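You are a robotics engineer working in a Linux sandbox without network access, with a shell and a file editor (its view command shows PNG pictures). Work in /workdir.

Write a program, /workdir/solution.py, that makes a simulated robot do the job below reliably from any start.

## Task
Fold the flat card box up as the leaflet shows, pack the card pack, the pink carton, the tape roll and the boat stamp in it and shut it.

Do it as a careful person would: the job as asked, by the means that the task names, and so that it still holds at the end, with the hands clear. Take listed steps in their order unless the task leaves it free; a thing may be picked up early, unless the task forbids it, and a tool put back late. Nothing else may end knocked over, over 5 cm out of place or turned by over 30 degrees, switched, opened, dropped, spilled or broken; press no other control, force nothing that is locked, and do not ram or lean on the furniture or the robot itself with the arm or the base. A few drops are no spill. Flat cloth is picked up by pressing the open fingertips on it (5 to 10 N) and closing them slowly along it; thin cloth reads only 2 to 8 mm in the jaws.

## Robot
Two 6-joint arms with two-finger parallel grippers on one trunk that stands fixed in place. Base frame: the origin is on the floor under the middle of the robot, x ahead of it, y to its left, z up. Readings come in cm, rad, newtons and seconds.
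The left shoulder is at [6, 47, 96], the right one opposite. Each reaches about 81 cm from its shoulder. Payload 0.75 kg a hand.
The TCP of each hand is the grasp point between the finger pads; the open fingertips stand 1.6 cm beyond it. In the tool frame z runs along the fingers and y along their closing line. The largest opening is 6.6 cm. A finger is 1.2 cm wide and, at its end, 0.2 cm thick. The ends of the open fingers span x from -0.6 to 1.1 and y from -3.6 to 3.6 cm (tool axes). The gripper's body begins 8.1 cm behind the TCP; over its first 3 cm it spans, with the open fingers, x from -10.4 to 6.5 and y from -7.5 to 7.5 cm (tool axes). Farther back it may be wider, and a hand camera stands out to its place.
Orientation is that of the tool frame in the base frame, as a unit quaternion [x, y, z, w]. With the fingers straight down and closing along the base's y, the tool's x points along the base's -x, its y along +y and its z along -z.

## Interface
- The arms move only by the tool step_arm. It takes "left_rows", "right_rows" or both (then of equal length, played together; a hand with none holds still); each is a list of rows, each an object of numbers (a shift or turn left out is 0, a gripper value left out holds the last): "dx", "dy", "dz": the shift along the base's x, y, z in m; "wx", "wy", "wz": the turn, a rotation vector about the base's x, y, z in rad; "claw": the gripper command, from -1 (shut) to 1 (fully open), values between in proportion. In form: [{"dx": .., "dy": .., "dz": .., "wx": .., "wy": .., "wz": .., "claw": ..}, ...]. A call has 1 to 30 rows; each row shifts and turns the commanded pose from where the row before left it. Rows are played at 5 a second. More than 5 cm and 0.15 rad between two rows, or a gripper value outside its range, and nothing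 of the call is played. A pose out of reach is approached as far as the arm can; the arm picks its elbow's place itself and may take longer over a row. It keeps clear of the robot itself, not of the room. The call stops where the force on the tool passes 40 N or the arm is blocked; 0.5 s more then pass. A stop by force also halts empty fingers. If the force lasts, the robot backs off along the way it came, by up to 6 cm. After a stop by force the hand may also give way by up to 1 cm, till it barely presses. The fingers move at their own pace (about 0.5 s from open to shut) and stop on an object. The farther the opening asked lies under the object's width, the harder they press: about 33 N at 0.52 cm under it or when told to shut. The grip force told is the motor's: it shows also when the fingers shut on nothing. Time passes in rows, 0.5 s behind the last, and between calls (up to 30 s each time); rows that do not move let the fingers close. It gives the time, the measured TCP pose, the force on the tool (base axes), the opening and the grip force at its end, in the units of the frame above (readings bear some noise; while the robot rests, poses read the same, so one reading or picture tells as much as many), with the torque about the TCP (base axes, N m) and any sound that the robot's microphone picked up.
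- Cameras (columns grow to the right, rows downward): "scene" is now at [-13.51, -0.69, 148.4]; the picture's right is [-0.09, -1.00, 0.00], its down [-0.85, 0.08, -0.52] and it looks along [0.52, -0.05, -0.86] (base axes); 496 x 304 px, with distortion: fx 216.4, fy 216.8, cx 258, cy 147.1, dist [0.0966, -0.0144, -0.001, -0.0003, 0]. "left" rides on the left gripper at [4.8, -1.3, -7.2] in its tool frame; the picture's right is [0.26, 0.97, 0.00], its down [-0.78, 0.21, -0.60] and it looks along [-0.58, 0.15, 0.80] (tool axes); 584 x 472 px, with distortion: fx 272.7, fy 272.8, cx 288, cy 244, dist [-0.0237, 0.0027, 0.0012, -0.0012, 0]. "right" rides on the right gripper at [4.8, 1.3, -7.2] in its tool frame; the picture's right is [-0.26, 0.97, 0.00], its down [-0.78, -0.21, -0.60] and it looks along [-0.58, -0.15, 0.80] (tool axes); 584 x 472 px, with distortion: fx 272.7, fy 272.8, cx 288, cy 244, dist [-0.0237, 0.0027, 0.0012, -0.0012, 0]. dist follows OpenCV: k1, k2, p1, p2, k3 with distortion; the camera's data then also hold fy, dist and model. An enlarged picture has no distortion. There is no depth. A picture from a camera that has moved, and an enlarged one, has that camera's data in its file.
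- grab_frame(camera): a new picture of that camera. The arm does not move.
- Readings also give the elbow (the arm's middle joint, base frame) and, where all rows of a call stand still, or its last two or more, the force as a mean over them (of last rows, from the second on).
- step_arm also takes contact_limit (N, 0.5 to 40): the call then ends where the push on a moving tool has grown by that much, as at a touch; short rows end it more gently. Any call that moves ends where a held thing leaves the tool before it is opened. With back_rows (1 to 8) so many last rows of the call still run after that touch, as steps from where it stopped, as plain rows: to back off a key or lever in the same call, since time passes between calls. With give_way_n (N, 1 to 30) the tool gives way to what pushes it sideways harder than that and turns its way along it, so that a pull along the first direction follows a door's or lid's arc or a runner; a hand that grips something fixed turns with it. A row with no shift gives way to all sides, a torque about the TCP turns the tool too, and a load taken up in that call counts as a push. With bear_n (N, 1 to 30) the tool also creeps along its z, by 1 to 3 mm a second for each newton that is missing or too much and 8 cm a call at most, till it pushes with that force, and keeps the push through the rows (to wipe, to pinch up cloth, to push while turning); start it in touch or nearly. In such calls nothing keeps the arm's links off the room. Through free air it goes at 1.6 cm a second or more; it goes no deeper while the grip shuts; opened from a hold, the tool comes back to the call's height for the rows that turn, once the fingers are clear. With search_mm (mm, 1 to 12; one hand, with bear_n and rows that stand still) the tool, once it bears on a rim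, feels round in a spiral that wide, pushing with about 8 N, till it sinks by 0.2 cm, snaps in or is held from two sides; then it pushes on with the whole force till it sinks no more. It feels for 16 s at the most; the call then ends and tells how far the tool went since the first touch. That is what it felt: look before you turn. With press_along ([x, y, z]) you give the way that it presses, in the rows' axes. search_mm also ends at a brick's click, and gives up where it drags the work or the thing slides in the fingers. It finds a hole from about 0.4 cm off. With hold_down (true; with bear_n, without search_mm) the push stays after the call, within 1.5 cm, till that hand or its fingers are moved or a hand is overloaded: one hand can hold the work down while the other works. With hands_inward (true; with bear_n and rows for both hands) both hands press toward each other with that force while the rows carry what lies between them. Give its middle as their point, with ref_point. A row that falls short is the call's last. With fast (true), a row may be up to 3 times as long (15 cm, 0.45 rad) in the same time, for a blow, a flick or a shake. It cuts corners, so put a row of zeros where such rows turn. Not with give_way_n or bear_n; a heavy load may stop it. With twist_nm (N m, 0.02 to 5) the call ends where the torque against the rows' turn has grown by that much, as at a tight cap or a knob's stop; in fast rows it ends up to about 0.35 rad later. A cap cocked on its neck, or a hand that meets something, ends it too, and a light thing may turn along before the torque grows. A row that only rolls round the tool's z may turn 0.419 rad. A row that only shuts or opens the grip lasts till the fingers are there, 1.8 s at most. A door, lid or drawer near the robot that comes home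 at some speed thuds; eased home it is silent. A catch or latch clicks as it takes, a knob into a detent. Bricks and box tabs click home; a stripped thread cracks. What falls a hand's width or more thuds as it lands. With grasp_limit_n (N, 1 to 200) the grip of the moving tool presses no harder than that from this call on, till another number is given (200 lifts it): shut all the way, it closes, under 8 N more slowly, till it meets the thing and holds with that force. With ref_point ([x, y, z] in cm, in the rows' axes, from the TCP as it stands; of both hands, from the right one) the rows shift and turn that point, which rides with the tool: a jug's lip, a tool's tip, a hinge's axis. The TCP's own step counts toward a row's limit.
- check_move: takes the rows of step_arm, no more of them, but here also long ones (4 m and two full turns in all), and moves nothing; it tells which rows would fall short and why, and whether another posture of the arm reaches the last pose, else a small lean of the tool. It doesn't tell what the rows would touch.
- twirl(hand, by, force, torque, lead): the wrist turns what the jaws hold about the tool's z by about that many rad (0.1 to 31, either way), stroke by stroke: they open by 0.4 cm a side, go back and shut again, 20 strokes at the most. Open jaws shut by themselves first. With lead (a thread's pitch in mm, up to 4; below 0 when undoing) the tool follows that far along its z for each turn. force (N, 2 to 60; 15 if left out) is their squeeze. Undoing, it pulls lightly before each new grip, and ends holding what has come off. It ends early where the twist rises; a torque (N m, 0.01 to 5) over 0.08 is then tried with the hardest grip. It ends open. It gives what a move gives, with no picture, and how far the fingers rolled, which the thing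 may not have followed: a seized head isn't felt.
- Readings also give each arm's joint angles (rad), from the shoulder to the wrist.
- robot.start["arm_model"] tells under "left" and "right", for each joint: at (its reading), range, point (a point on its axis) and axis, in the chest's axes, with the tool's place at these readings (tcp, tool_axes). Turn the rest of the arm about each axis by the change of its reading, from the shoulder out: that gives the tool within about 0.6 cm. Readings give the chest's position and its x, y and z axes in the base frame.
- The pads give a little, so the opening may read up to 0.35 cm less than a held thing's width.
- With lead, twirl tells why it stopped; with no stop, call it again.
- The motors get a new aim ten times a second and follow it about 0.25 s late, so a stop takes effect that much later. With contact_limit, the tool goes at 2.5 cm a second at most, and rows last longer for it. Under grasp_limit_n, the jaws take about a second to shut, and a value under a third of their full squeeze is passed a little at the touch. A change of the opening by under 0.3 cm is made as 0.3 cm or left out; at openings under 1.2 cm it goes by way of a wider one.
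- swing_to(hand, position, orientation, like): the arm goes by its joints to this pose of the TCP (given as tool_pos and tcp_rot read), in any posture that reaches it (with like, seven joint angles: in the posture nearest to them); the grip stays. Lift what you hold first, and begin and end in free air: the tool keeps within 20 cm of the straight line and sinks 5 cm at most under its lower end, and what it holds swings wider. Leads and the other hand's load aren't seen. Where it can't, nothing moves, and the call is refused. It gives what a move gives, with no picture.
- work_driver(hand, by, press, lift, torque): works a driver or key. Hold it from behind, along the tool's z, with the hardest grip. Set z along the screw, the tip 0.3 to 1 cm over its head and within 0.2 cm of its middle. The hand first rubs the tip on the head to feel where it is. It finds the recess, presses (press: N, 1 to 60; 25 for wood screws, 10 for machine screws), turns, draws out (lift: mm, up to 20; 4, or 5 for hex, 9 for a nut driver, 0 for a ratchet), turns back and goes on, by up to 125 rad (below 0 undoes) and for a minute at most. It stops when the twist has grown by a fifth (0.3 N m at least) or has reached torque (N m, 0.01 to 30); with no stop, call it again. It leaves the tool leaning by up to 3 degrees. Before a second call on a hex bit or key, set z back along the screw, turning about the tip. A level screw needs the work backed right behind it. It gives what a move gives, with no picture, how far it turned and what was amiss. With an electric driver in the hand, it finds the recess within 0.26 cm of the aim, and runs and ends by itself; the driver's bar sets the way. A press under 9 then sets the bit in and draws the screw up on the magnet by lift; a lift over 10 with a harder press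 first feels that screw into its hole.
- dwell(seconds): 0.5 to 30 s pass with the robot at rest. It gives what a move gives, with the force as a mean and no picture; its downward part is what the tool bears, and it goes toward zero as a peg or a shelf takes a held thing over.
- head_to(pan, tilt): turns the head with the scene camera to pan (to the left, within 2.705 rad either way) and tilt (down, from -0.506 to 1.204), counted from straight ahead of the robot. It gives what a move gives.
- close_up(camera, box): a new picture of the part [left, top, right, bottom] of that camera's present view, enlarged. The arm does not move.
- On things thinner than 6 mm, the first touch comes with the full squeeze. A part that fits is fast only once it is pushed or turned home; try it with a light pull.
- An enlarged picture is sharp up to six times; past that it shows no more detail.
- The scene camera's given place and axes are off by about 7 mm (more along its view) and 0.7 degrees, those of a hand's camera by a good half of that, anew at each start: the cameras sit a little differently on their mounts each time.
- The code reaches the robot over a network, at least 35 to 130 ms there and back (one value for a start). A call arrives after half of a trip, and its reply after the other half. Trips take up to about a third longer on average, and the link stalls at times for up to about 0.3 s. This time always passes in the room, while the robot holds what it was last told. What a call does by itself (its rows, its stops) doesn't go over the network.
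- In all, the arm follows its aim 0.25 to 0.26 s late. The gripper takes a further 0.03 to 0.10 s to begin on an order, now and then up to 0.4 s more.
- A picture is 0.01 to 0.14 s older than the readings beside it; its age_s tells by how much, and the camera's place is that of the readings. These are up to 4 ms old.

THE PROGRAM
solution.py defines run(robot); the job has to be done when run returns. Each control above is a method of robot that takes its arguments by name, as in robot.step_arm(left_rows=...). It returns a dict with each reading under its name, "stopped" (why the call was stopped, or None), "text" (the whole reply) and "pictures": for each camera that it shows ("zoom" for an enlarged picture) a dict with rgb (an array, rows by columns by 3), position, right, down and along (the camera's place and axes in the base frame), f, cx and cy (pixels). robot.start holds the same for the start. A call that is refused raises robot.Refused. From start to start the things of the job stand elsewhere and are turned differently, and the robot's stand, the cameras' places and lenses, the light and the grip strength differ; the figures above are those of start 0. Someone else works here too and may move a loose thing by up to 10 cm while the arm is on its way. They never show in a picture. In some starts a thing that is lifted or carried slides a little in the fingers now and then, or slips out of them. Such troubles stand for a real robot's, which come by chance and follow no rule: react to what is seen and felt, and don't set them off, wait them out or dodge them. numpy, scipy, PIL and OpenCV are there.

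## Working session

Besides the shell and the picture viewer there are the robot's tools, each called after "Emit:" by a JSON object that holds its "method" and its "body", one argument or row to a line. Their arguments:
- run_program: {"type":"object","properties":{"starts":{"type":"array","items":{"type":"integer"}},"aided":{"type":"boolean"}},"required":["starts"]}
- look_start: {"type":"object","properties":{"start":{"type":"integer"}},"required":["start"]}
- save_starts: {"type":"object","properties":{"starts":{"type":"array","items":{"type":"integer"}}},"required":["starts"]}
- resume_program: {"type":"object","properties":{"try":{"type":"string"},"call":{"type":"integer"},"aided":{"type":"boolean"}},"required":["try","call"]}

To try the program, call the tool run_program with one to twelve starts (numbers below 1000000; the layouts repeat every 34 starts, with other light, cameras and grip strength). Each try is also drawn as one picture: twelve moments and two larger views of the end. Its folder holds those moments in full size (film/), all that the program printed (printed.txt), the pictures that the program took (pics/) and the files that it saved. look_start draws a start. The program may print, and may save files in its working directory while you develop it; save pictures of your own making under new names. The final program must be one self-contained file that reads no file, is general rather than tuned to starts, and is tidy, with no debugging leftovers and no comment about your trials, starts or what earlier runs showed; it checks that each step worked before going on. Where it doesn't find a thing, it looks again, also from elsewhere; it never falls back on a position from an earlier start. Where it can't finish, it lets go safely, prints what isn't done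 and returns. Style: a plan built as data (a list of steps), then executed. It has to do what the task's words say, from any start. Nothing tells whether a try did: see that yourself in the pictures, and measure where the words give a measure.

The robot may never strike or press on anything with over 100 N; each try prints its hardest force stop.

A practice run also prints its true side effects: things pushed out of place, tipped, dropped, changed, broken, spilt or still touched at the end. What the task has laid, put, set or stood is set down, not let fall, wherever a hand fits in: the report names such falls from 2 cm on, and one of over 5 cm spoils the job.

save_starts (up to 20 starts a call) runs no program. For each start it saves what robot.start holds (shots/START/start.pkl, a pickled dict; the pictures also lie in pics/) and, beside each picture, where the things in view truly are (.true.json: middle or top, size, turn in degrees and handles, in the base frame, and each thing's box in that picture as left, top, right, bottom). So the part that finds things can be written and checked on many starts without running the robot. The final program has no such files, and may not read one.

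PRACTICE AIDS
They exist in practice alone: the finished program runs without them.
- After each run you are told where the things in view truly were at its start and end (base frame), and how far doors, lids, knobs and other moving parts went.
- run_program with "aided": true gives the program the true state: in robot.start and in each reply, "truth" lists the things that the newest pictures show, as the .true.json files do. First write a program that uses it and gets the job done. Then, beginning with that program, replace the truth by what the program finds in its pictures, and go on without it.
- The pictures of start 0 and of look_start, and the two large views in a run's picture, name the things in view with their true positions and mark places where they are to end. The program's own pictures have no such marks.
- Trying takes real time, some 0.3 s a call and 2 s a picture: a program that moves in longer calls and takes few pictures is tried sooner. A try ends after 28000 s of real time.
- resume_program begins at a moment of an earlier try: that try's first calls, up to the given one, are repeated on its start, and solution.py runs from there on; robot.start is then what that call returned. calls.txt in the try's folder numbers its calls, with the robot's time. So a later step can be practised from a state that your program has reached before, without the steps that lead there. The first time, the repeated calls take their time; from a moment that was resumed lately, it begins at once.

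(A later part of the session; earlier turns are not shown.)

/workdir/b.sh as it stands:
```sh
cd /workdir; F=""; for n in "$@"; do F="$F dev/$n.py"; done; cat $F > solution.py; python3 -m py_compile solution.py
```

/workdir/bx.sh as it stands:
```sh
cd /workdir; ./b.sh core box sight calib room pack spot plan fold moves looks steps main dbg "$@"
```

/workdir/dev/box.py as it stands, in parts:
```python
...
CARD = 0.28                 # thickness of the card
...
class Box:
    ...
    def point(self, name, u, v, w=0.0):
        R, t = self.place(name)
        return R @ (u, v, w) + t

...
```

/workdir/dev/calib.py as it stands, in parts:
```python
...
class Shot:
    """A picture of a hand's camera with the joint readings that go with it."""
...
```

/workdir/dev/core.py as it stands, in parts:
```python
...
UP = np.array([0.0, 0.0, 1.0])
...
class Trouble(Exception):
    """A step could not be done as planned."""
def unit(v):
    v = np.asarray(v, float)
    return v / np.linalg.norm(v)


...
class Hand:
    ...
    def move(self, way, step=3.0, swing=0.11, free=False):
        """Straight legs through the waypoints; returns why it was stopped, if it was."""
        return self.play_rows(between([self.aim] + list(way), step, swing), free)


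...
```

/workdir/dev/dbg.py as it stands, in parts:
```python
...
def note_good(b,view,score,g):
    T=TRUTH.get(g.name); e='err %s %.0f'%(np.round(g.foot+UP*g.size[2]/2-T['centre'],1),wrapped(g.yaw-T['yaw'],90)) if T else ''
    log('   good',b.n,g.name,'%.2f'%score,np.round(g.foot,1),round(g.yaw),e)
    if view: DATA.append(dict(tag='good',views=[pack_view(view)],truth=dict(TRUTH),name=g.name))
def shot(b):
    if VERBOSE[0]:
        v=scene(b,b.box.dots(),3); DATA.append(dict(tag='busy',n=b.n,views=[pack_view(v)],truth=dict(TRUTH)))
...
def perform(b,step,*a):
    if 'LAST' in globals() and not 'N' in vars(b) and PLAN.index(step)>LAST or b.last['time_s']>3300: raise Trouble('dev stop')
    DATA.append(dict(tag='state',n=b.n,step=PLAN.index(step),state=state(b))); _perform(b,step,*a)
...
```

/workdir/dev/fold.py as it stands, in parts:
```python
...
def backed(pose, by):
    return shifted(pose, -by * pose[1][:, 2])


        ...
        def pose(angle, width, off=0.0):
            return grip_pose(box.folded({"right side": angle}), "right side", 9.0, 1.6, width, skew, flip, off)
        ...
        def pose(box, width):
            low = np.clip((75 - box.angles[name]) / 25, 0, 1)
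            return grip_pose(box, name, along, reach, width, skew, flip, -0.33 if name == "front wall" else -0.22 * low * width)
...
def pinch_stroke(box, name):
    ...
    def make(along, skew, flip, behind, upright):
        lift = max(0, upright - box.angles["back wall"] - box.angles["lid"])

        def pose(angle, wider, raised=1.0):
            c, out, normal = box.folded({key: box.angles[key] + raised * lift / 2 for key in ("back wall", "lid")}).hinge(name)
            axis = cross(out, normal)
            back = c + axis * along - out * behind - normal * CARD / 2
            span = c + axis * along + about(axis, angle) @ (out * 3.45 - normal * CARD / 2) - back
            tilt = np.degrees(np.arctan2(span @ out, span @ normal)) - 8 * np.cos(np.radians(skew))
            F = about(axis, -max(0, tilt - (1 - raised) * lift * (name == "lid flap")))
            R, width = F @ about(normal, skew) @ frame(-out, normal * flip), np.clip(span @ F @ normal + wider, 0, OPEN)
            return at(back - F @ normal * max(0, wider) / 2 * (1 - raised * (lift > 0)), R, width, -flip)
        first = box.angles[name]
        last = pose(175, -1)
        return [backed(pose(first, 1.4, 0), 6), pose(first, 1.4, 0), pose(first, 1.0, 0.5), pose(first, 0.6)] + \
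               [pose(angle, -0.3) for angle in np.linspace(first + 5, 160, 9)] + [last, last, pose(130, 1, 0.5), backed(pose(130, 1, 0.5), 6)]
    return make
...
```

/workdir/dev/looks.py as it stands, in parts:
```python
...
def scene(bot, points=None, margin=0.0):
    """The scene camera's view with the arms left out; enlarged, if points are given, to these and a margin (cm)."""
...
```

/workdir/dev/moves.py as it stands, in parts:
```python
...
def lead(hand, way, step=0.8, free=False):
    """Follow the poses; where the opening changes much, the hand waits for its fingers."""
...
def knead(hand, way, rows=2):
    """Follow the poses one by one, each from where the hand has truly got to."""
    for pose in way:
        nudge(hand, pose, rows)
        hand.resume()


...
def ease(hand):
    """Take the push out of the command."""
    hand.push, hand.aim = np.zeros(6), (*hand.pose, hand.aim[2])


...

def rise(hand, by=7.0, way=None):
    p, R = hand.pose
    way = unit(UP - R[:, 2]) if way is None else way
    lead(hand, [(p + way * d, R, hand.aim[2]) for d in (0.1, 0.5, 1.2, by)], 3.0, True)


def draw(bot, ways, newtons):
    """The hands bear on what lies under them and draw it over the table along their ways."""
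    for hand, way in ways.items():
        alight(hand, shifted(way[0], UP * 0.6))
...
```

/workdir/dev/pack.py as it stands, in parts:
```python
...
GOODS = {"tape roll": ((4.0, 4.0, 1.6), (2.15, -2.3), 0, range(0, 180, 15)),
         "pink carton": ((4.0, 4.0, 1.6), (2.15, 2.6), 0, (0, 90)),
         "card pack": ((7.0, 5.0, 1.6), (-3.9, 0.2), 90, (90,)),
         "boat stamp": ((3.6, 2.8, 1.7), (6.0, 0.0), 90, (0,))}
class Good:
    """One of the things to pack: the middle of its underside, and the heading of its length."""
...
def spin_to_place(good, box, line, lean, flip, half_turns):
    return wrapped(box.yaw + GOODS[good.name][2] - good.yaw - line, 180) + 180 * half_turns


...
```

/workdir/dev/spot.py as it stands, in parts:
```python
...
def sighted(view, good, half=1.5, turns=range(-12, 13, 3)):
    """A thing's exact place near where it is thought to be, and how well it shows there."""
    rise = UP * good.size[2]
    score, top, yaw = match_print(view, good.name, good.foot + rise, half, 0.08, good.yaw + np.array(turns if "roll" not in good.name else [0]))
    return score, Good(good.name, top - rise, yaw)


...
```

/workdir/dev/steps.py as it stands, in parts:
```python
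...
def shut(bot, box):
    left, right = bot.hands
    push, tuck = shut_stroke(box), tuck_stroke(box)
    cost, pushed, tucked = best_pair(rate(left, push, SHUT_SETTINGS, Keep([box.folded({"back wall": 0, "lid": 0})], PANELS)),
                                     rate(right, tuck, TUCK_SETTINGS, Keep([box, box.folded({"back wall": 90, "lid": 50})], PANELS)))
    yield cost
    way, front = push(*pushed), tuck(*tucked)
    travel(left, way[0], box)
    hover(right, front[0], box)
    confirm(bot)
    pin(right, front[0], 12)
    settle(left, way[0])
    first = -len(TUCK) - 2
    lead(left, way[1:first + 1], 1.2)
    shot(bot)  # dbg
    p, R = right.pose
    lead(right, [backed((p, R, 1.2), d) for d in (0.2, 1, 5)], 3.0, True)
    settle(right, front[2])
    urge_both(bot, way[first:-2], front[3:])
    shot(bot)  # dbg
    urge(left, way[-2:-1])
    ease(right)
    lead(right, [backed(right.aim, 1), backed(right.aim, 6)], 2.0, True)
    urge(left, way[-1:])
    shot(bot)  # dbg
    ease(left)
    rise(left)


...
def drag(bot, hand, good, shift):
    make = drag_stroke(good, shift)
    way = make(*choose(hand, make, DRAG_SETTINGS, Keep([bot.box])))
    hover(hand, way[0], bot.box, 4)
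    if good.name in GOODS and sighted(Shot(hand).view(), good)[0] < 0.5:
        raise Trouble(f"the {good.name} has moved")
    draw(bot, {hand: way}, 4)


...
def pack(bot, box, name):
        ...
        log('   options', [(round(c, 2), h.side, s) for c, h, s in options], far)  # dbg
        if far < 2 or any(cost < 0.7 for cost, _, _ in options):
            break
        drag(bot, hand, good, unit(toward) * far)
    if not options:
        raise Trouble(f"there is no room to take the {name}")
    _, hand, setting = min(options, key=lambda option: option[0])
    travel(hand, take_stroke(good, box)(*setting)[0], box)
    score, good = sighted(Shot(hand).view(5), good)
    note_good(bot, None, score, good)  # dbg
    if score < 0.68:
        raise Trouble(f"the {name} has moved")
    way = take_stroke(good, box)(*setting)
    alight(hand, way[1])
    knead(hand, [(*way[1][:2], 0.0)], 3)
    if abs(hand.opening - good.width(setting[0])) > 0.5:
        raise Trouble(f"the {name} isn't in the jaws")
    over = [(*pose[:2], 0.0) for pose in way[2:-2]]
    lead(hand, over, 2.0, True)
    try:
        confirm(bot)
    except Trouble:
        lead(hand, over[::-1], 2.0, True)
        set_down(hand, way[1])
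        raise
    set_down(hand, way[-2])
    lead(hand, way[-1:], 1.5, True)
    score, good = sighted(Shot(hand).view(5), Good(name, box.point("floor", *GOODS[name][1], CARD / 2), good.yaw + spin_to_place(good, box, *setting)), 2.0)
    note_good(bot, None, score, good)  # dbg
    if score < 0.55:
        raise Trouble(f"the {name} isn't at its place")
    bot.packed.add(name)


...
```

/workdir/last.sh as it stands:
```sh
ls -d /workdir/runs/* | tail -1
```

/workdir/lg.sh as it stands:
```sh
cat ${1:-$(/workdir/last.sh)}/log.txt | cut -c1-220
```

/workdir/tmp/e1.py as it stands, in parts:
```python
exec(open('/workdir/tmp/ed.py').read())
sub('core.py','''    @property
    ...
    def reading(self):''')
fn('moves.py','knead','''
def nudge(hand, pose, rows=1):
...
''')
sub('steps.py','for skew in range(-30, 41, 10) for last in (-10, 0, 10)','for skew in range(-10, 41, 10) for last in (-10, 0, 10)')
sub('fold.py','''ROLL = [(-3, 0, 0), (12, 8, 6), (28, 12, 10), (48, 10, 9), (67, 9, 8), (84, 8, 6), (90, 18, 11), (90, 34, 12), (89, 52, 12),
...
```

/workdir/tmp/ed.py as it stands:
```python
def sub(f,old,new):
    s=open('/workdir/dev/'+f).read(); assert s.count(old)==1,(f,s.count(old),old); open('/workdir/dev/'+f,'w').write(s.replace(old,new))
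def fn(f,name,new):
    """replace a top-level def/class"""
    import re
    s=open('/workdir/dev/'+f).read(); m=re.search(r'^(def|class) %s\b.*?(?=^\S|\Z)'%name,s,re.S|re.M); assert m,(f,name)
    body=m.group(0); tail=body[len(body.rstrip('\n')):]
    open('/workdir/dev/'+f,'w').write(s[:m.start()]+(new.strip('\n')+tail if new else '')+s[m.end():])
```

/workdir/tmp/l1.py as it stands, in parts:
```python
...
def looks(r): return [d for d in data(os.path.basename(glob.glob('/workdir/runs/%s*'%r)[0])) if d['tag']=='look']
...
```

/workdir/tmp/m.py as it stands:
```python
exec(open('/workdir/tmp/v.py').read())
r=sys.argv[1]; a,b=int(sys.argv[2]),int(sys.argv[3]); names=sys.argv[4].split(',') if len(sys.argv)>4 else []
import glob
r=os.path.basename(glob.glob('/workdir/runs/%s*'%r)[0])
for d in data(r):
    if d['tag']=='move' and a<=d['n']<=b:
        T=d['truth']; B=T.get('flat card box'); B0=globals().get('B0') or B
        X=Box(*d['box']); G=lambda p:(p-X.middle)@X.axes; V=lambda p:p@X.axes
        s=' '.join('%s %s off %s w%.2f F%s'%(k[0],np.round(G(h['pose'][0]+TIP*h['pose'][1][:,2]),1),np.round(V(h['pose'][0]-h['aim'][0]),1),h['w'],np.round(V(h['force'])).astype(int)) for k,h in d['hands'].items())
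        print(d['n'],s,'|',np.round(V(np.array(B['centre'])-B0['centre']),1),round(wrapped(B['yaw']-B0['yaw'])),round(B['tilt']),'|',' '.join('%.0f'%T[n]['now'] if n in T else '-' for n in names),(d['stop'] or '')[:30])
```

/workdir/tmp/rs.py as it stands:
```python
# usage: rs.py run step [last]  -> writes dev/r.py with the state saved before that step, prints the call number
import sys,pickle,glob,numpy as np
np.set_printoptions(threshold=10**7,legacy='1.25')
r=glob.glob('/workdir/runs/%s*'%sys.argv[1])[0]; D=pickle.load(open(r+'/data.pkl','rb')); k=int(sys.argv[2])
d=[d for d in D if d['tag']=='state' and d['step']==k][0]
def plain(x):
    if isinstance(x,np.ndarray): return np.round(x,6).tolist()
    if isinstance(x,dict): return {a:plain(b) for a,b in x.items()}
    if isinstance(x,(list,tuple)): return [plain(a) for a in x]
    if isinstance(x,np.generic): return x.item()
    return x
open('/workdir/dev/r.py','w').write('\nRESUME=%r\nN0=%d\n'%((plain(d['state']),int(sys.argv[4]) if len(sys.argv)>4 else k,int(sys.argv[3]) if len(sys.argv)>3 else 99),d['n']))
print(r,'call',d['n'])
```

```bash
cd /workdir; ./lg.sh runs/067_start3 | tail -90; for r in 068_start1 069_start3 070_start3 071_start3; do echo == $r; ./lg.sh runs/$r | tail -12; done
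```

```text
  TROUBLE the tape roll has moved
  look 1063 0.69 [36.   3.3] -24 err [0.8 0.2] 0 fw:79(89)
STEP pack the tape roll 1063
   cost 0.00
   board 0.53 [57.25 -8.75 74.  ] 132
   good 1065 tape roll 0.80 [51.4 -8.5 74.9] 0 err [0.8 0.3 0. ] -41
   options [(1.21, 'left', (45, -38, 1, 0)), (0.15, 'right', (135, -10, 1, 0))] 2.122591734965937
   good 1068 tape roll 0.71 [51.6 -8.5 74.9] 0 err [1.  0.3 0. ] -41
   confirm 0.62
   good 1089 tape roll 0.83 [37.4  0.1 74.3] 21 err [ 0.8  0.3 -0. ] -34
  look 1094 0.68 [36.   3.3] -24 err [0.8 0.3] 0 fw:79(89)
STEP pack the pink carton 1094
   cost 0.00
   board 0.63 [57.  -8.5 74. ] 132
   good 1096 pink carton 0.93 [64.6 -9.1 74.9] 303 err [0.9 0.5 0. ] 0
   options [(1.24, 'right', (0, 30, -1, 0))] 12.32968724433644
  TROUBLE the pink carton has moved
  look 1109 0.68 [36.   3.3] -24 err [0.8 0.3] 0 fw:79(89) wt:89(81)
STEP pack the pink carton 1109
   cost 0.00
   board 0.63 [57.  -8.5 74. ] 132
   good 1111 pink carton 0.93 [64.6 -9.1 74.9] 303 err [0.9 0.5 0. ] 0
   options [(1.24, 'right', (0, 30, -1, 0))] 12.32968724433644
   board 0.58 [ 45.5  -15.25  74.  ] 124
   good 1126 pink carton 0.93 [ 53.2 -16.5  74.9] 300 err [0.8 0.3 0. ] 1
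   options [(0.21, 'right', (0, 20, -1, 0))] -1.2510915519782202
   good 1128 pink carton 0.79 [ 53.5 -16.5  74.9] 300 err [1.1 0.3 0. ] 1
   confirm 0.62
   good 1150 pink carton 0.91 [39.5  4.2 74.3] 336 err [ 0.8  0.4 -0. ] 1
  look 1155 0.67 [36.2  3.1] -24 err [0.8 0.2] 0 fw:79(89) wt:90(81)
STEP pack the card pack 1155
   cost 0.00
   board 0.60 [ 45.75 -15.    74.  ] 126
   good 1157 card pack 0.98 [48.1 -8.7 74.9] 309 err [0.8 0.4 0. ] -1
   options [(0.89, 'left', (90, -38, 1, 0)), (0.44, 'right', (90, 0, 1, 0))] -0.5209041934317185
   good 1160 card pack 0.68 [49.  -9.9 74.9] 309 err [ 1.7 -0.8  0. ] -1
  TROUBLE the card pack has moved
  look 1170 0.67 [36.2  3.1] -24 err [0.8 0.2] 0 fw:79(89) wt:90(81)
STEP pack the card pack 1170
   cost 0.00
   board 0.60 [ 45.75 -15.    74.  ] 126
   good 1173 card pack 0.98 [48.1 -8.7 74.9] 309 err [0.8 0.4 0. ] -1
   options [(0.89, 'left', (90, -38, 1, 0)), (0.44, 'right', (90, 0, 1, 0))] -0.5209041934317185
   good 1176 card pack 0.96 [48.2 -9.  74.9] 309 err [0.9 0.1 0. ] -1
   confirm 0.60
   good 1197 card pack 0.96 [32.9  5.  74.3] 336 err [ 0.7  0.2 -0. ] 0
  look 1202 0.67 [36.4  3.5] -24 err [0.9 0.3] 0 fw:79(89) wt:91(81)
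STEP pack the boat stamp 1202
   cost 0.00
   board 0.76 [ 45.75 -14.75  74.  ] 126
   good 1205 boat stamp 0.97 [ 44.9 -20.8  74.9] 315 err [0.7 0.3 0. ] -1
   options [(0.88, 'right', (0, 20, -1, 0))] -10.488258811829859
   good 1207 boat stamp 0.93 [ 45.2 -20.9  74.9] 318 err [1.  0.2 0. ] 2
   confirm 0.56
   good 1226 boat stamp 0.92 [42.3  1.1 74.3] 246 err [0.9 0.2 0. ] 0
  look 1231 0.66 [36.3  3.4] -24 err [0.8 0.2] -0 fw:79(89) wt:91(81)
STEP put the board back 1231
   cost 0.00
   board 0.75 [ 45.5 -14.5  74. ] 126
   board 0.81 [57.25 -8.5  74.  ] 120
  look 1249 0.68 [36.3  3.4] -24 err [0.8 0.2] -0 fw:79(89) wt:92(81)
STEP shut the lid 1249
   cost 0.21 [0.04 0.15 0.15] ((-2, 0, 1), (0, 45, 15, 1))
   confirm 0.65
   STOP 1266 stopped in row 4 (right hand): the held thing left the tool; the commanded pose is now the
  TROUBLE the right hand was stopped
  look 1281 0.32 [37.5  2.9] -29 err [3.1 4. ] 1 wt:91(82) bw:38(47) lid:50(19) flap:44(50)
  look 1285 0.33 [55.8 -7.5] 29 err [21.4 -6.4] 59 fw:76(89) wt:90(82) bw:63(47) lid:72(19) flap:95(50)
  look 1289 0.56 [97.   3.7] 66 err [62.6  4.8] 96 wt:92(82) bw:56(47) lid:104(19) flap:-10(50)
STEP shut the lid 1289
  bring [35.43  2.47] -17 cost 0.15
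  TROUBLE there is no room to move the box
  look 1292 0.57 [97.5  4.1] 61 err [63.1  5.2] 91 wt:92(82) bw:57(47) lid:105(19) flap:-10(50)
  bring [35.43  2.47] -17 cost 0.15
  TROUBLE there is no room to move the box
  look 1296 0.58 [97.6  4.2] 60 err [63.2  5.3] 90 wt:92(82) bw:57(47) lid:105(19) flap:-10(50)
  bring [35.43  2.47] -17 cost 0.15
  TROUBLE there is no room to move the box
  look 1300 0.58 [97.4  4.1] 63 err [63.   5.2] 93 wt:92(82) bw:57(47) lid:105(19) flap:-10(50)
  bring [35.43  2.47] -17 cost 0.15
  TROUBLE there is no room to move the box
  look 1304 0.57 [97.4  4.1] 61 err [63.   5.2] 91 wt:92(82) bw:57(47) lid:105(19) flap:-11(50)
  bring [35.43  2.47] -17 cost 0.15
  TROUBLE there is no room to move the box
  look 1308 0.58 [97.6  4.1] 60 err [63.2  5.2] 90 wt:92(82) bw:57(47) lid:105(19) flap:-11(50)
  TROUBLE there is no room for the hands
  look 1312 0.40 [97.3  4.1] 58 err [62.9  5.2] 88 wt:92(82) bw:59(47) lid:102(19) flap:-10(50)
  look 1316 0.44 [97.4  4.1] 58 err [63.   5.2] 88 wt:92(82) bw:58(47) lid:104(19) flap:-11(50)
  look 1320 0.44 [97.3  4.1] 59 err [62.9  5.2] 89 wt:92(82) bw:57(47) lid:104(19) flap:-11(50)
end 3197 cpu 219 {'step_arm': (987, 2675), 'head_to': (1, 2), 'grab_frame': (236, 236), 'close_up': (97, 66)}
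== 068_start1
chest position: [-0.01, -0.0, 96.0]
chest axes: [[1.0, 0.0, 0.0], [0.0, 1.0, 0.0], [0.0, 0.0, 1.0]]
head pan, tilt: [0.25, 1.079]
[22.5  12.31 79.8 ] time_s: 77.6
left_tool_pos: [22.5, 12.31, 79.8]
left_tcp_rot: [-0.001, 1.0, -0.002, 0.002]
left_force: [-3.2, 5.8, 1.1]
left_moment: [-0.16, -0.06, 0.01]
left_gripper_width: 0.0
left_finger_force: 18.8
left_joint angles: [1.127, 0.407, 0.0, 1.96, -0.002, 0.771, 1.127]
left_elbow: [13.4, 31.29, 121.1
== 069_start3
     {"left joints allow a turn about the tool's z of": '[2.793, -3.142]'} None
[-14.  29.  71. -63.  85.   6.] [ 0.2  0.1  0.3 -0.2 -0.4  0.5] [-0.1 -0.1  0.1] None
     {"left joints allow a turn about the tool's z of": '[2.793, -3.316]'} None
[-15.  30.  71. -59.  85.  15.] [ 0.2  0.2  0.3 -0.  -0.3  0.5] [-0.1 -0.1  0. ] None
     {"left joints allow a turn about the tool's z of": '[2.618, -3.491]'} None
[-15.  30.  71. -56.  84.  25.] [ 0.1  0.5  0.6 -0.2 -0.6  0.7] [-0.1 -0.  -0.2] None
     {"left joints allow a turn about the tool's z of": '[2.443, -3.491]'} None
[-15.  31.  72. -54.  82.  30.] [ 0.2  0.2  0.  -0.1 -0.2  0.4] [-0.2 -0.1 -0.1] None
time_s: 46.8
left_tool_pos: [43.65, 20.1, 81.38]
left_tcp_ro
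     {"left joints allow a turn about the tool's z of": '[2.618, -3.491]'} None
== 070_start3
Traceback (most recent call last):
  File "solution.py", line 2203, in run
    pt=np.array([33,3,74.3]); sp=at(pt,natural(b.right,pt,120)); hover(b.right,sp,None); pin(b.right,sp)
                                                                 ~~~~~^^^^^^^^^^^^^^^^^
  File "solution.py", line 1438, in hover
    travel(hand, shifted(pose, UP * height), box)
    ~~~~~~^^^^^^^^^^^^^^^^^^^^^^^^^^^^^^^^^^^^^^^
  File "solution.py", line 1092, in travel
    raise Trouble(f"the {hand.side} hand finds no free way")
<run_path>.Trouble: the right hand finds no free way

== 071_start3
time_s: 57.3
left_tool_pos: [34.02, 17.2, 85.72]
left_tcp_ro
[-13.  28.  72. -69.  85.  -7.] [-0.  -0.1  0.3  0.2 -0.3 -0.2] [ 0.1 -0.1  0.3] None
[-13.  28.  71. -66.  85.  -2.] [-0.   0.1  0.8  0.1 -0.3  0.4] [ 0.3 -0.1  0.3] None
[-14.  29.  71. -63.  85.   7.] [-0.1 -0.1  0.5 -0.  -0.4  0.1] [0.2 0.  0.3] None
[-14.  30.  71. -60.  85.  16.] [-0.1  0.1  0.5  0.2 -0.5  0.1] [0.2 0.  0.2] None
[-15.  31.  71. -56.  84.  26.] [-0.1  0.1  0.5  0.2 -0.6 -0.1] [0.1 0.  0.2] None
[-15.  31.  71. -54.  83.  30.] [-0.   0.   0.7 -0.  -0.7  0.1] [ 0.2 -0.1  0.3] None
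time_s: 76.8
left_tool_pos: [44.02, 20.16, 81.83]
left_tcp_r
```

```bash
cd /workdir; ./lg.sh runs/067_start3 | sed -n '/STEP raise the back/,/STEP pack the tape/p' | head -60; python3 tmp/m.py 067_start3 840 930 "left lid wing,right lid wing,lid,back wall" | cut -c1-150
```

```text
STEP raise the back wall 700
   cost 0.36 [0.3  0.06 0.  ] ((30, 1), (-3, 0, -1))
   confirm 0.60
  look 725 0.67 [34.6  1.9] -26 err [0.9 0.3] 1 bw:29 lid:4
STEP bend the left lid wing 725
   cost 0.30 [0.2 0.1 0. ] ((1.7, -65, -1, 20), (-3, 2, 15, 225, 0))
   confirm 0.65
  look 762 0.63 [35.1  1.3] -38 err [0.8 0.3] 0 bw:31 lid:1 llw:61
STEP bend the right lid wing 762
  bring [35.43  2.47] -7 cost 0.40
   carry left 0.0002828231227863514 4 4 [(0.0, 'left'), (0.27, 'right'), (0.11, 'right')]
   confirm 0.64
  look 780 0.68 [35.7  2. ] -10 err [0.9 0.3] -0 
   cost 0.45 [0.35 0.1  0.  ] ((-1.7, 75, 1, 20), (-3, 2, 15, 225, 0))
   confirm 0.63
  look 818 0.63 [35.3  2.6] -5 err [0.8 0.5] 1 bw:36(32) lid:-2(2) rlw:68
STEP crease the left lid wing 818
  bring [35.43  2.47] -17 cost 0.26
   carry left 0.0 2 2 [(0.23, 'left'), (0.0, 'left'), (0.3, 'right'), (0.01, 'right')]
   confirm 0.60
  look 835 0.67 [35.4  2.6] -15 err [0.9 0.5] 0 
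   cost 0.32 [0.22 0.1  0.  ] ((1.7, -60, -1, 3.2, 0), (-3, 2, 15, 225, 0))
   confirm 0.61
  look 871 0.68 [35.3  2.5] -15 err [0.8 0.4] 0 fw:78(89) bw:34 lid:0 llw:60
STEP crease the left lid wing 871
   cost 0.26 [0.16 0.1  0.  ] ((1.7, -70, 1, 3.2, 0), (-3, 2, 15, 225, 0))
   confirm 0.63
   STOP 892 stopped in row 3 (left hand): the held thing left the tool; the commanded pose is now the 
  look 912 0.68 [34.8  2.7] -15 err [0.9 0.4] -0 fw:78(89) bw:33 lid:4 llw:87
STEP crease the right lid wing 912
   cost 0.26 [0.16 0.1  0.  ] ((-1.7, 70, -1, 3.2, 0), (-3, 2, 15, 225, 0))
   confirm 0.63
   STOP 929 stopped in row 3 (left hand): the held thing left the tool; the commanded pose is now the 
  look 949 0.68 [35.2  3.3] -10 err [0.8 0.4] -0 fw:79(89) bw:31 lid:3 rlw:78
STEP crease the right lid wing 949
   cost 0.27 [0.16 0.1  0.  ] ((-1.7, 70, -1, 3.2, 0), (-3, 2, 15, 225, 0))
   confirm 0.62
  look 984 0.69 [35.2  3.4] -9 err [0.8 0.4] 0 fw:81(89) wt:90(81) bw:30 lid:3 rlw:100
STEP bend the lid flap 984
   cost 0.31 [0.01 0.29 0.12] ((-3, 0, -1, 0), (3, 0, 30, 270, 90))
   confirm 0.59
  look 1017 0.68 [36.   3.3] -24 err [0.8 0.2] 0 fw:79(89) bw:29 lid:5 flap:47
STEP pack the tape roll 1017
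840 r [-2.   2.3  7.2] off [1.  0.3 1. ] w0.00 F[0 2 3] | [0. 0. 0.] 0 0 | 59 69 2 30 
844 r [-2.8  2.   2.8] off [ 0.2 -0.   0.1] w0.00 F[1 2 2] | [0. 0. 0.] 0 0 | 59 69 2 30 
845 r [-3.   2.1  0.6] off [-0.   0.  -0.1] w0.00 F[0 2 3] | [0. 0. 0.] 0 0 | 59 69 2 30 
846 r [-3.   2.   0.4] off [ 0.  -0.1 -0.2] w0.00 F[ 1  4 16] | [-0.   0.1  0. ] 0 0 | 59 69 2 30 
847 l [-9.  22.1  8.3] off [-0.1  0.1  0. ] w6.58 F[-2 -1  3] | [-0.   0.1  0. ] 0 0 | 59 69 2 30 
848 l [-8.8 22.1  8.4] off [0.  0.1 0.2] w6.58 F[ 3  2 -8] | [-0.   0.1  0. ] 0 0 | 59 69 2 30 
849 l [-8.9 21.9  8.2] off [-0.1 -0.1 -0. ] w6.58 F[1 2 2] | [-0.   0.1  0. ] 0 0 | 59 69 2 30 
850 l [-6.5 16.6  7.7] off [ 0.8  0.4 -0. ] w6.58 F[ 2  1 -8] | [-0.   0.1  0. ] 0 0 | 63 69 3 39 
851 l [-6.6 16.5  7.7] off [ 0.8  0.4 -0. ] w6.58 F[ 2  1 -8] | [-0.   0.1  0. ] 0 0 | 62 69 3 39 
852 l [-6.5 16.6  7.7] off [ 0.6  0.4 -0. ] w5.47 F[ 2  0 -8] | [-0.   0.1  0. ] 0 0 | 61 69 3 43 
853 l [-6.  16.7  7.8] off [ 0.8  0.6 -0. ] w5.18 F[ 3  0 -6] | [-0.   0.1  0. ] 0 0 | 59 69 4 45 
854 l [-5.8 16.8  7.8] off [ 0.6  0.7 -0. ] w4.58 F[ 2  2 -8] | [-0.   0.1  0. ] 0 0 | 59 69 4 45 
855 l [-5.5 17.   7.8] off [0.5 0.8 0. ] w4.27 F[ 3  0 -8] | [-0.   0.1  0. ] 0 0 | 59 69 4 44 
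856 l [-5.2 17.3  7.6] off [ 0.5  1.  -0. ] w3.65 F[ 3  1 -9] | [-0.   0.1  0. ] 0 0 | 59 69 4 43 
857 l [-5.  17.6  7.5] off [0.4 1.2 0. ] w3.00 F[ 2  1 -7] | [-0.   0.1  0. ] 0 0 | 59 69 4 42 
858 l [-4.7 18.   7.3] off [0.4 1.4 0.1] w2.40 F[ 3  1 -9] | [-0.   0.1  0. ] 0 0 | 59 69 4 42 
859 l [-4.4 18.5  7. ] off [ 0.5  1.8 -0. ] w1.78 F[ 4  0 -9] | [-0.   0.1  0. ] 0 0 | 59 69 4 40 
860 l [-4.3 19.   6.8] off [0.5 2.  0. ] w1.15 F[ 4  0 -8] | [-0.   0.1  0. ] 0 0 | 59 69 4 38 
861 l [-4.7 19.1  6.1] off [ 0.2  1.9 -0.1] w0.00 F[-3 -1  5] | [-0.   0.1  0. ] 0 0 | 59 69 3 35 
862 l [-4.6 19.1  6.1] off [ 0.2  1.9 -0.1] w0.00 F[-4  1  5] | [-0.   0.1  0. ] 0 0 | 59 69 3 35 
863 l [-8.3 21.7  9.4] off [-0.1  0.4 -0.1] w4.10 F[ 3  0 -9] | [-0.   0.1  0. ] 0 0 | 59 69 3 32 
864 l [-9.5 23.4 11.5] off [-0.3  0.3 -0.4] w4.10 F[ 4  0 -8] | [-0.1  0.2  0. ] 0 0 | 59 69 3 32 
865 r [-3.7  1.1  7.3] off [-0.2  0.  -0. ] w0.00 F[ 3 13 -4] | [0. 0. 0.] 0 0 | 59 69 3 31 
866 l [-13.1  38.7  21. ] off [1.3 7.6 0.6] w6.60 F[ 1 -1 -5] | [0. 0. 0.] 0 0 | 59 69 3 31 
867 r [ -4.3 -32.7  21.3] off [-6.3  3.5  1. ] w6.60 F[2 5 2] | [0. 0. 0.] 0 0 | 59 68 2 31 
868 r [  1.3 -35.2  19.8] off [-0.5  0.1 -0.8] w6.60 F[2 0 4] | [0. 0. 0.] 0 0 | 59 68 2 31 
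872 l [-11.6  21.4   9.7] off [-2.7 -2.3  0.1] w6.60 F[-5 -1  2] | [0. 0. 0.] 0 0 | 59 68 2 31 
873 r [ -1.6 -33.6  22.2] off [  1.5 -35.4  16.1] w0.00 F[-2 -3 -4] | [0. 0. 0.] 0 0 | 59 68 2 31 
874 r [-1.8  4.2 14.4] off [1.2 2.  8.2] w0.00 F[ -2 -12   0] | [0. 0. 0.] 0 0 | 59 68 2 31 
875 r [-1.6  2.6  7.2] off [1.3 0.6 1. ] w0.00 F[-1 -3  1] | [0. 0. 0.] 0 0 | 59 68 2 31 
879 r [-2.8  1.7  2.9] off [ 0.2 -0.3  0.2] w0.00 F[1 1 3] | [0. 0. 0.] 0 0 | 59 68 2 31 
880 r [-3.1  2.2  0.8] off [-0.1  0.1  0.1] w0.00 F[ -2 -11   3] | [0. 0. 0.] 0 0 | 59 68 2 31 
881 r [-3.2  2.   0.6] off [-0.2 -0.  -0.2] w0.00 F[ 1  6 -2] | [0. 0. 0.] 0 0 | 59 68 2 31 
882 r [-3.1  1.9  0.5] off [-0.1 -0.1 -0.2] w0.00 F[ 2 12 -5] | [0. 0. 0.] 0 0 | 59 68 2 31 
883 r [-3.1  2.2  0.9] off [-0.1  0.2  0.2] w0.00 F[ 0  3 -6] | [0. 0. 0.] 0 0 | 59 68 2 31 
884 r [-3.   2.   0.4] off [ 0.  -0.3 -0.5] w0.00 F[ 1  8 14] | [0. 0. 0.] 0 0 | 59 68 2 31 
885 l [-6.3 23.4  9.8] off [1.7 1.6 0.3] w6.60 F[2 1 3] | [0. 0. 0.] 0 0 | 59 68 2 31 
886 l [-8.8 21.9 10. ] off [-0.5  0.3  0.4] w6.60 F[-4 -1  4] | [0. 0. 0.] 0 0 | 59 68 2 31 
887 l [-8.3 21.6  9.4] off [ 0.  -0.1 -0.2] w6.60 F[ 0  1 -5] | [0. 0. 0.] 0 0 | 59 68 2 31 
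888 l [-8.3 21.7  9.7] off [0.  0.1 0.2] w6.60 F[ 5  1 -6] | [0. 0. 0.] 0 0 | 59 68 2 31 
889 l [-7.2 16.6  6.9] off [ 0.2  0.6 -0.9] w6.60 F[ 3  0 -9] | [0. 0. 0.] 0 0 | 65 68 4 28 
890 l [-7.1 16.6  7. ] off [ 0.3  0.6 -0.9] w6.60 F[ 4  1 -8] | [0. 0. 0.] 0 0 | 65 68 4 28 
891 l [-7.  16.6  7. ] off [ 0.2  0.7 -1. ] w5.71 F[ 3 -1 -1] | [0. 0. 0.] -1 0 | 78 68 4 28 
892 l [-7.  16.4  6.8] off [-0.1  0.5 -1.2] w4.90 F[-1  0  2] | [0. 0. 0.] -1 0 | 89 68 4 29 stopped in row 3 (left hand): 
893 l [-6.7 15.8  7.7] off [ 0.2 -0.1 -0.3] w4.90 F[  3   1 -10] | [0. 0. 0.] -1 0 | 94 68 3 34 
894 l [-6.4 15.8  7.7] off [ 0.1 -0.  -0.3] w4.63 F[-3  1 -7] | [0. 0. 0.] -1 0 | 104 68 3 34 
895 l [-6.2 15.8  7.4] off [ 0.1 -0.1 -0.6] w4.08 F[-5  2 -4] | [ 0.  -0.1  0. ] -1 0 | 115 68 4 32 
896 l [-6.  15.8  7.2] off [-0.1 -0.1 -0.7] w3.55 F[-3  1 -6] | [ 0.  -0.1  0. ] -1 0 | 123 68 4 31 
897 l [-5.7 15.9  6.8] off [-0.  -0.1 -1. ] w3.10 F[-4  1 -1] | [ 0.  -0.1  0. ] -1 0 | 131 68 4 29 
898 l [-5.5 16.1  6.3] off [ 0.  -0.1 -1.2] w2.47 F[-4  1  0] | [ 0.  -0.1  0. ] -1 0 | 143 68 4 28 
899 l [-5.2 16.3  6. ] off [ 0.1 -0.  -1.3] w1.78 F[-3  1 -5] | [ 0.  -0.1  0. ] -1 0 | 156 68 4 27 
900 l [-5.1 16.4  5.7] off [ 0.1 -0.  -1.4] w1.13 F[-1  2 -5] | [ 0.  -0.1  0. ] -1 0 | 167 68 4 26 
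901 l [-5.1 16.5  5.5] off [ 0.2 -0.3 -1.1] w0.67 F[-1  2  6] | [ 0.  -0.1  0. ] -1 0 | 172 68 9 23 
902 l [-5.1 16.5  5.4] off [ 0.2 -0.3 -1.1] w0.67 F[0 1 4] | [ 0.  -0.1  0. ] -1 0 | 172 68 9 23 
903 l [-7.2 20.2 10.6] off [ 0.4 -0.8  0.2] w3.98 F[ 5 -1 -6] | [-0.7  0.6  0. ] 0 0 | 85 68 9 32 
904 l [-8.  21.3 13.1] off [-0.2 -0.5 -0.1] w3.98 F[ 3  0 -5] | [-0.7  0.6  0. ] 0 0 | 85 68 9 35 
905 r [-4.   0.5  7.1] off [ 0.2 -0.6 -0.2] w0.00 F[ 3 11 -4] | [-0.6  0.   0.1] 0 0 | 85 68 9 34 
906 l [-15.3  30.2  21.6] off [-0.2 -0.5  1. ] w6.58 F[1 0 4] | [-0.6  0.   0. ] 0 0 | 85 68 9 32 
907 l [-15.9  29.8  20.2] off [-0.8 -0.9 -0.6] w6.58 F[0 2 1] | [-0.6  0.   0. ] 0 0 | 85 68 9 32 
908 r [ -4.7 -32.5  20.7] off [-6.7  3.5  0.5] w6.60 F[3 6 1] | [-0.6  0.   0. ] 0 0 | 85 68 4 32 
909 r [  1.2 -35.   19.1] off [-0.7  0.2 -1.4] w6.60 F[ 1 -1  3] | [-0.6  0.   0. ] 0 0 | 85 68 4 32 
913 l [11.9 28.2 12.5] off [2.6 5.2 1.4] w6.58 F[-9 -2  6] | [-0.6  0.   0. ] 0 0 | 85 68 4 32 
914 r [  0.8 -35.   22.1] off [  3.9 -36.7  16. ] w0.00 F[ 0 -2  0] | [-0.6  0.   0. ] 0 0 | 85 68 4 32 
915 r [-1.2  2.9 15.5] off [1.8 0.8 9.3] w0.00 F[ -2 -11   0] | [-0.6  0.   0. ] 0 0 | 85 68 4 32 
916 r [-1.1  2.4  7.7] off [1.9 0.4 1.5] w0.00 F[-1  0  1] | [-0.6  0.   0. ] 0 0 | 85 68 4 32 
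920 r [-3.   1.8  2.7] off [-0.  -0.2 -0. ] w0.00 F[0 2 2] | [-0.6  0.   0. ] 0 0 | 85 68 4 32 
921 r [-3.   2.1  0.7] off [-0.   0.1 -0. ] w0.00 F[ -2 -10   2] | [-0.6  0.   0. ] 0 0 | 85 68 4 32 
922 r [-3.   2.3  0.4] off [ 0.   0.2 -0.3] w0.00 F[ 0  4 17] | [-0.7  0.1  0. ] 0 0 | 85 68 4 32 
923 l [ 9.3 22.9  9.8] off [ 0.9  1.8 -0.4] w6.58 F[-11  -2   4] | [-0.6  0.2  0. ] 0 0 | 85 68 4 32 
924 l [ 8.4 21.  10.5] off [ 0.1 -0.2  0.2] w6.58 F[-5  0  3] | [-0.6  0.2  0. ] 0 0 | 85 68 4 32 
925 l [ 8.4 21.2 10.3] off [ 0.1  0.  -0. ] w6.58 F[ 9  1 -3] | [-0.6  0.2  0. ] 0 0 | 85 68 4 32 
926 l [ 7.1 15.7  8.4] off [-0.   0.1  0.1] w6.60 F[-4  0  0] | [-0.6  0.2  0. ] 0 0 | 85 68 4 34 
927 l [ 7.3 15.7  8.5] off [0.1 0.1 0.2] w6.29 F[-8  0  2] | [-0.6  0.2  0. ] 0 0 | 85 68 4 35 
928 l [ 7.  15.7  8.7] off [0.1 0.  0.4] w5.52 F[-4 -1 -2] | [-0.6  0.3  0. ] 0 0 | 85 79 2 38 
929 l [ 6.9 15.8  9.2] off [0.3 0.2 0.8] w4.68 F[-1  0  0] | [-0.6  0.3  0. ] 0 0 | 85 96 2 39 stopped in row 3 (left hand): 
930 l [ 6.7 15.9  8.3] off [0.1 0.3 0. ] w4.68 F[14  1 -6] | [-0.6  0.3  0. ] 0 0 | 85 97 5 35 
```

```bash
cd /workdir; python3 tmp/m.py 067_start3 930 984 "left lid wing,right lid wing,lid,back wall" | grep ' l ' | cut -c1-150; grep -n "^ *93[5-9]\|^ *94[0-1]" runs/067_start3/calls.txt | cut -c1-200
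```

```text
930 l [ 6.7 15.9  8.3] off [0.1 0.3 0. ] w4.68 F[14  1 -6] | [0. 0. 0.] 0 0 | 85 97 5 35 
931 l [ 6.7 15.8  8.8] off [0.3 0.2 0.5] w4.27 F[-3 -1 -1] | [0. 0. 0.] 0 0 | 85 104 4 37 
932 l [ 6.5 15.8  9.2] off [0.5 0.2 0.9] w3.77 F[-7 -1  1] | [-0.   0.1  0. ] 0 0 | 85 112 4 39 
933 l [ 6.4 16.1  9.4] off [0.7 0.4 1.2] w3.31 F[-6  0  2] | [-0.   0.1  0. ] 1 0 | 85 120 4 39 
934 l [ 6.3 16.3  9.2] off [0.8 0.5 1.2] w2.76 F[-7  0  2] | [-0.   0.1  0. ] 1 0 | 85 129 4 38 
935 l [ 6.  16.5  9.1] off [0.9 0.6 1.2] w2.33 F[-5  0  2] | [-0.1  0.2  0. ] 1 0 | 85 138 4 38 
936 l [ 5.8 16.8  8.9] off [0.8 0.7 1.2] w1.56 F[-9 -2  1] | [-0.1  0.2  0. ] 1 0 | 85 153 4 37 
937 l [ 5.6 17.1  8.6] off [0.7 0.8 1.2] w1.30 F[-8  0  2] | [-0.1  0.2  0. ] 2 0 | 85 162 4 37 
938 l [ 5.5 17.9  7.5] off [0.6 1.2 0.5] w0.53 F[3 1 3] | [-0.1  0.2  0. ] 2 0 | 85 172 3 32 
939 l [ 5.5 17.9  7.5] off [0.6 1.3 0.5] w0.53 F[3 2 3] | [-0.1  0.2  0. ] 2 0 | 85 172 3 32 
940 l [ 7.3 21.1 10.1] off [-0.   0.4 -0.9] w4.01 F[-5  0 -1] | [0.3 0.8 0. ] 5 0 | 85 77 3 33 
941 l [ 8.5 23.1 12.7] off [ 0.5  0.6 -0.1] w4.01 F[-1  0 -4] | [0.2 0.7 0. ] 5 0 | 85 77 3 32 
943 l [-12.3  29.1  23.6] off [ 2.5 -1.5  3. ] w6.60 F[7 2 1] | [0.3 0.5 0. ] 5 0 | 85 77 3 31 
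944 l [-15.1  29.2  22.3] off [-0.4 -1.4  1.8] w6.60 F[6 2 1] | [0.3 0.5 0. ] 5 0 | 85 77 3 31 
950 l [10.7 26.4 11.9] off [1.3 3.2 1.4] w6.60 F[-7  0  4] | [0.3 0.5 0. ] 5 0 | 85 77 2 31 
960 l [ 8.7 22.7  9.3] off [ 0.3  1.3 -0.6] w6.60 F[-9 -2  4] | [0.3 0.5 0. ] 5 0 | 85 77 2 31 
961 l [ 8.4 21.3  9.9] off [ 0.1 -0.1 -0. ] w6.60 F[-9 -1  3] | [0.3 0.6 0. ] 5 0 | 85 77 2 31 
962 l [ 8.4 21.4  9.9] off [ 0.1 -0.  -0.1] w6.60 F[11  0 -6] | [0.3 0.6 0. ] 5 0 | 85 77 2 31 
963 l [ 7.1 15.7  8.1] off [ 0.2 -0.2  0.1] w6.29 F[-2  1  2] | [0.3 0.6 0. ] 5 0 | 85 77 4 33 
964 l [ 7.2 15.7  8.1] off [ 0.2 -0.2  0.1] w5.90 F[1 0 1] | [0.3 0.6 0. ] 5 0 | 85 77 4 34 
965 l [ 6.8 15.9  8. ] off [ 0.1 -0.1  0. ] w4.61 F[-2  1 -3] | [0.3 0.6 0. ] 5 0 | 85 100 3 34 
966 l [ 6.9 16.   8.5] off [0.5 0.1 0.5] w4.42 F[-3 -1 -2] | [0.3 0.6 0. ] 5 0 | 85 102 3 35 
967 l [ 6.9 16.1  8.6] off [0.8 0.2 0.7] w4.03 F[-1  0 -1] | [0.3 0.6 0. ] 5 0 | 85 108 4 35 
968 l [ 6.8 16.2  8.7] off [0.9 0.3 0.8] w3.55 F[-4 -1  0] | [0.3 0.6 0. ] 5 0 | 85 116 4 35 
969 l [ 6.7 16.3  8.9] off [1.1 0.2 1.1] w3.07 F[-1  0  0] | [0.3 0.6 0. ] 5 0 | 85 124 4 36 
970 l [ 6.6 16.5  8.8] off [1.3 0.3 1.2] w2.54 F[-6  0  0] | [0.3 0.6 0. ] 5 0 | 85 134 4 36 
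971 l [ 6.5 16.6  8.8] off [1.3 0.3 1.3] w2.23 F[-7  0  2] | [0.3 0.6 0. ] 5 0 | 85 140 4 36 
972 l [ 6.2 16.9  8.5] off [1.2 0.5 1.2] w1.66 F[-6  1  1] | [0.3 0.6 0. ] 5 0 | 85 153 4 35 
973 l [ 6.  17.1  8.3] off [1.1 0.5 1.2] w1.18 F[5 1 1] | [0.3 0.7 0. ] 5 0 | 85 163 3 35 
974 l [ 5.9 18.   7. ] off [1.  1.1 0.4] w0.55 F[0 1 3] | [0.3 0.7 0. ] 6 0 | 85 172 1 30 
975 l [ 5.9 18.   7. ] off [1.  1.2 0.3] w0.53 F[0 2 4] | [0.3 0.7 0. ] 6 0 | 85 172 1 30 
976 l [ 8.  22.  10.6] off [0.6 0.9 0.1] w4.06 F[-1  0 -4] | [0.3 0.8 0. ] 6 0 | 85 100 1 31 
977 l [ 9.  24.5 12.8] off [ 0.4  1.  -0.3] w4.06 F[ 2  0 -6] | [0.3 0.8 0. ] 6 0 | 85 100 1 31 
979 l [-11.8  30.2  23. ] off [ 0.3 -1.   2.5] w6.55 F[6 1 1] | [0.3 0.6 0. ] 6 0 | 85 100 1 30 
935:935 1883.0 s step_arm
936:936 1884.3 s step_arm
937:937 1886.4 s step_arm
938:938 1887.5 s step_arm
939:939 1888.6 s step_arm
940:940 1891.4 s step_arm
941:941 1893.0 s step_arm
```

```bash
cd /workdir; cat > tmp/e2.py <<'EOF'
exec(open('/workdir/tmp/ed.py').read())
sub('fold.py',"""[pose(angle, -0.3) for angle in np.linspace(first + 5, 160, 9)] + [last, last, pose(130, 1, 0.5), backed(pose(130, 1, 0.5), 6)]""",
"""[pose(angle, -0.3) for angle in np.linspace(first + 5, 160, 7)] + [last, last] + \\
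               [pose(angle, 0) for angle in (160, 145, 130, 115, 100)] + [pose(90, 1.2, 0.5), backed(pose(90, 1.2, 0.5), 6)]""")
fn('moves.py','rise','''
def rise(hand, by=7.0, way=None):
    """Draw the hand off; card that has been caught on a finger may slip from it."""
    p, R = hand.pose
    way = unit(UP - R[:, 2]) if way is None else way
    poses = [(p + way * d, R, hand.aim[2]) for d in (0.1, 0.5, 1.2, by)]
    if hand.move(poses, 3.0, 0.08, True):
        lead(hand, poses[-1:], 3.0, True)
''')
sub('steps.py',"""    lead(left, way[1:first + 1], 1.2)
    shot(bot)  # dbg
    p, R = right.pose
    lead(right, [backed((p, R, 1.2), d) for d in (0.2, 1, 5)], 3.0, True)
""","""    knead(left, way[1:first + 1], 1)
    shot(bot)  # dbg
    rise(right, 5, -right.pose[1][:, 2])
""")
sub('steps.py',"""    ease(right)
    lead(right, [backed(right.aim, 1), backed(right.aim, 6)], 2.0, True)
""","""    ease(right)
    rise(right, 6, -right.pose[1][:, 2])
""")
sub('steps.py',"""    if good.name in GOODS and sighted(Shot(hand).view(), good)[0] < 0.5:
        raise Trouble(f"the {good.name} has moved")
""","""    if good.name in GOODS:
        seen_again(hand, good)
""")
sub('steps.py',"""    score, good = sighted(Shot(hand).view(5), good)
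    note_good(bot, None, score, good)  # dbg
    if score < 0.68:
        raise Trouble(f"the {name} has moved")
""","""    good = seen_again(hand, good)
""")
sub('steps.py',"""    score, good = sighted(Shot(hand).view(5), Good(name, box.point("floor", *GOODS[name][1], CARD / 2), good.yaw + spin_to_place(good, box, *setting)), 2.0)
    note_good(bot, None, score, good)  # dbg
    if score < 0.55:
        raise Trouble(f"the {name} isn't at its place")
""","""    seen_again(hand, Good(name, box.point("floor", *GOODS[name][1], CARD / 2), good.yaw + spin_to_place(good, box, *setting)))
""")
open('/workdir/dev/looks.py','a').write('''

def seen_again(hand, good):
    """A thing as it shows now, with the hand above it, near where it is thought to be."""
    views = Shot(hand).view(5), scene(hand.bot, good.foot[None], 8)
    sightings = [sighted(view, good) for view in views]
    for view, (score, seen) in zip(views, sightings): note_good(hand.bot, view, score, seen)  # dbg
    score, seen = max(sightings, key=lambda sighting: sighting[0])
    if score < 0.55 or np.abs(seen.foot - good.foot).max() > 1.3:
        raise Trouble(f"the {good.name} isn't where it should be")
    return seen
''')
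EOF
python3 tmp/e2.py; python3 tmp/rs.py 067_start3 10; echo "LAST=9" >> dev/r.py; echo "VERBOSE[0]=0" >> dev/r.py; ./bx.sh r
```

```text
/workdir/runs/067_start3 call 725
```

```bash
cd /workdir; sed -i "s/b.last\['time_s'\]>3300/b.last['time_s']>4200/" dev/dbg.py; ./bx.sh r
```

```text
(no output)
```

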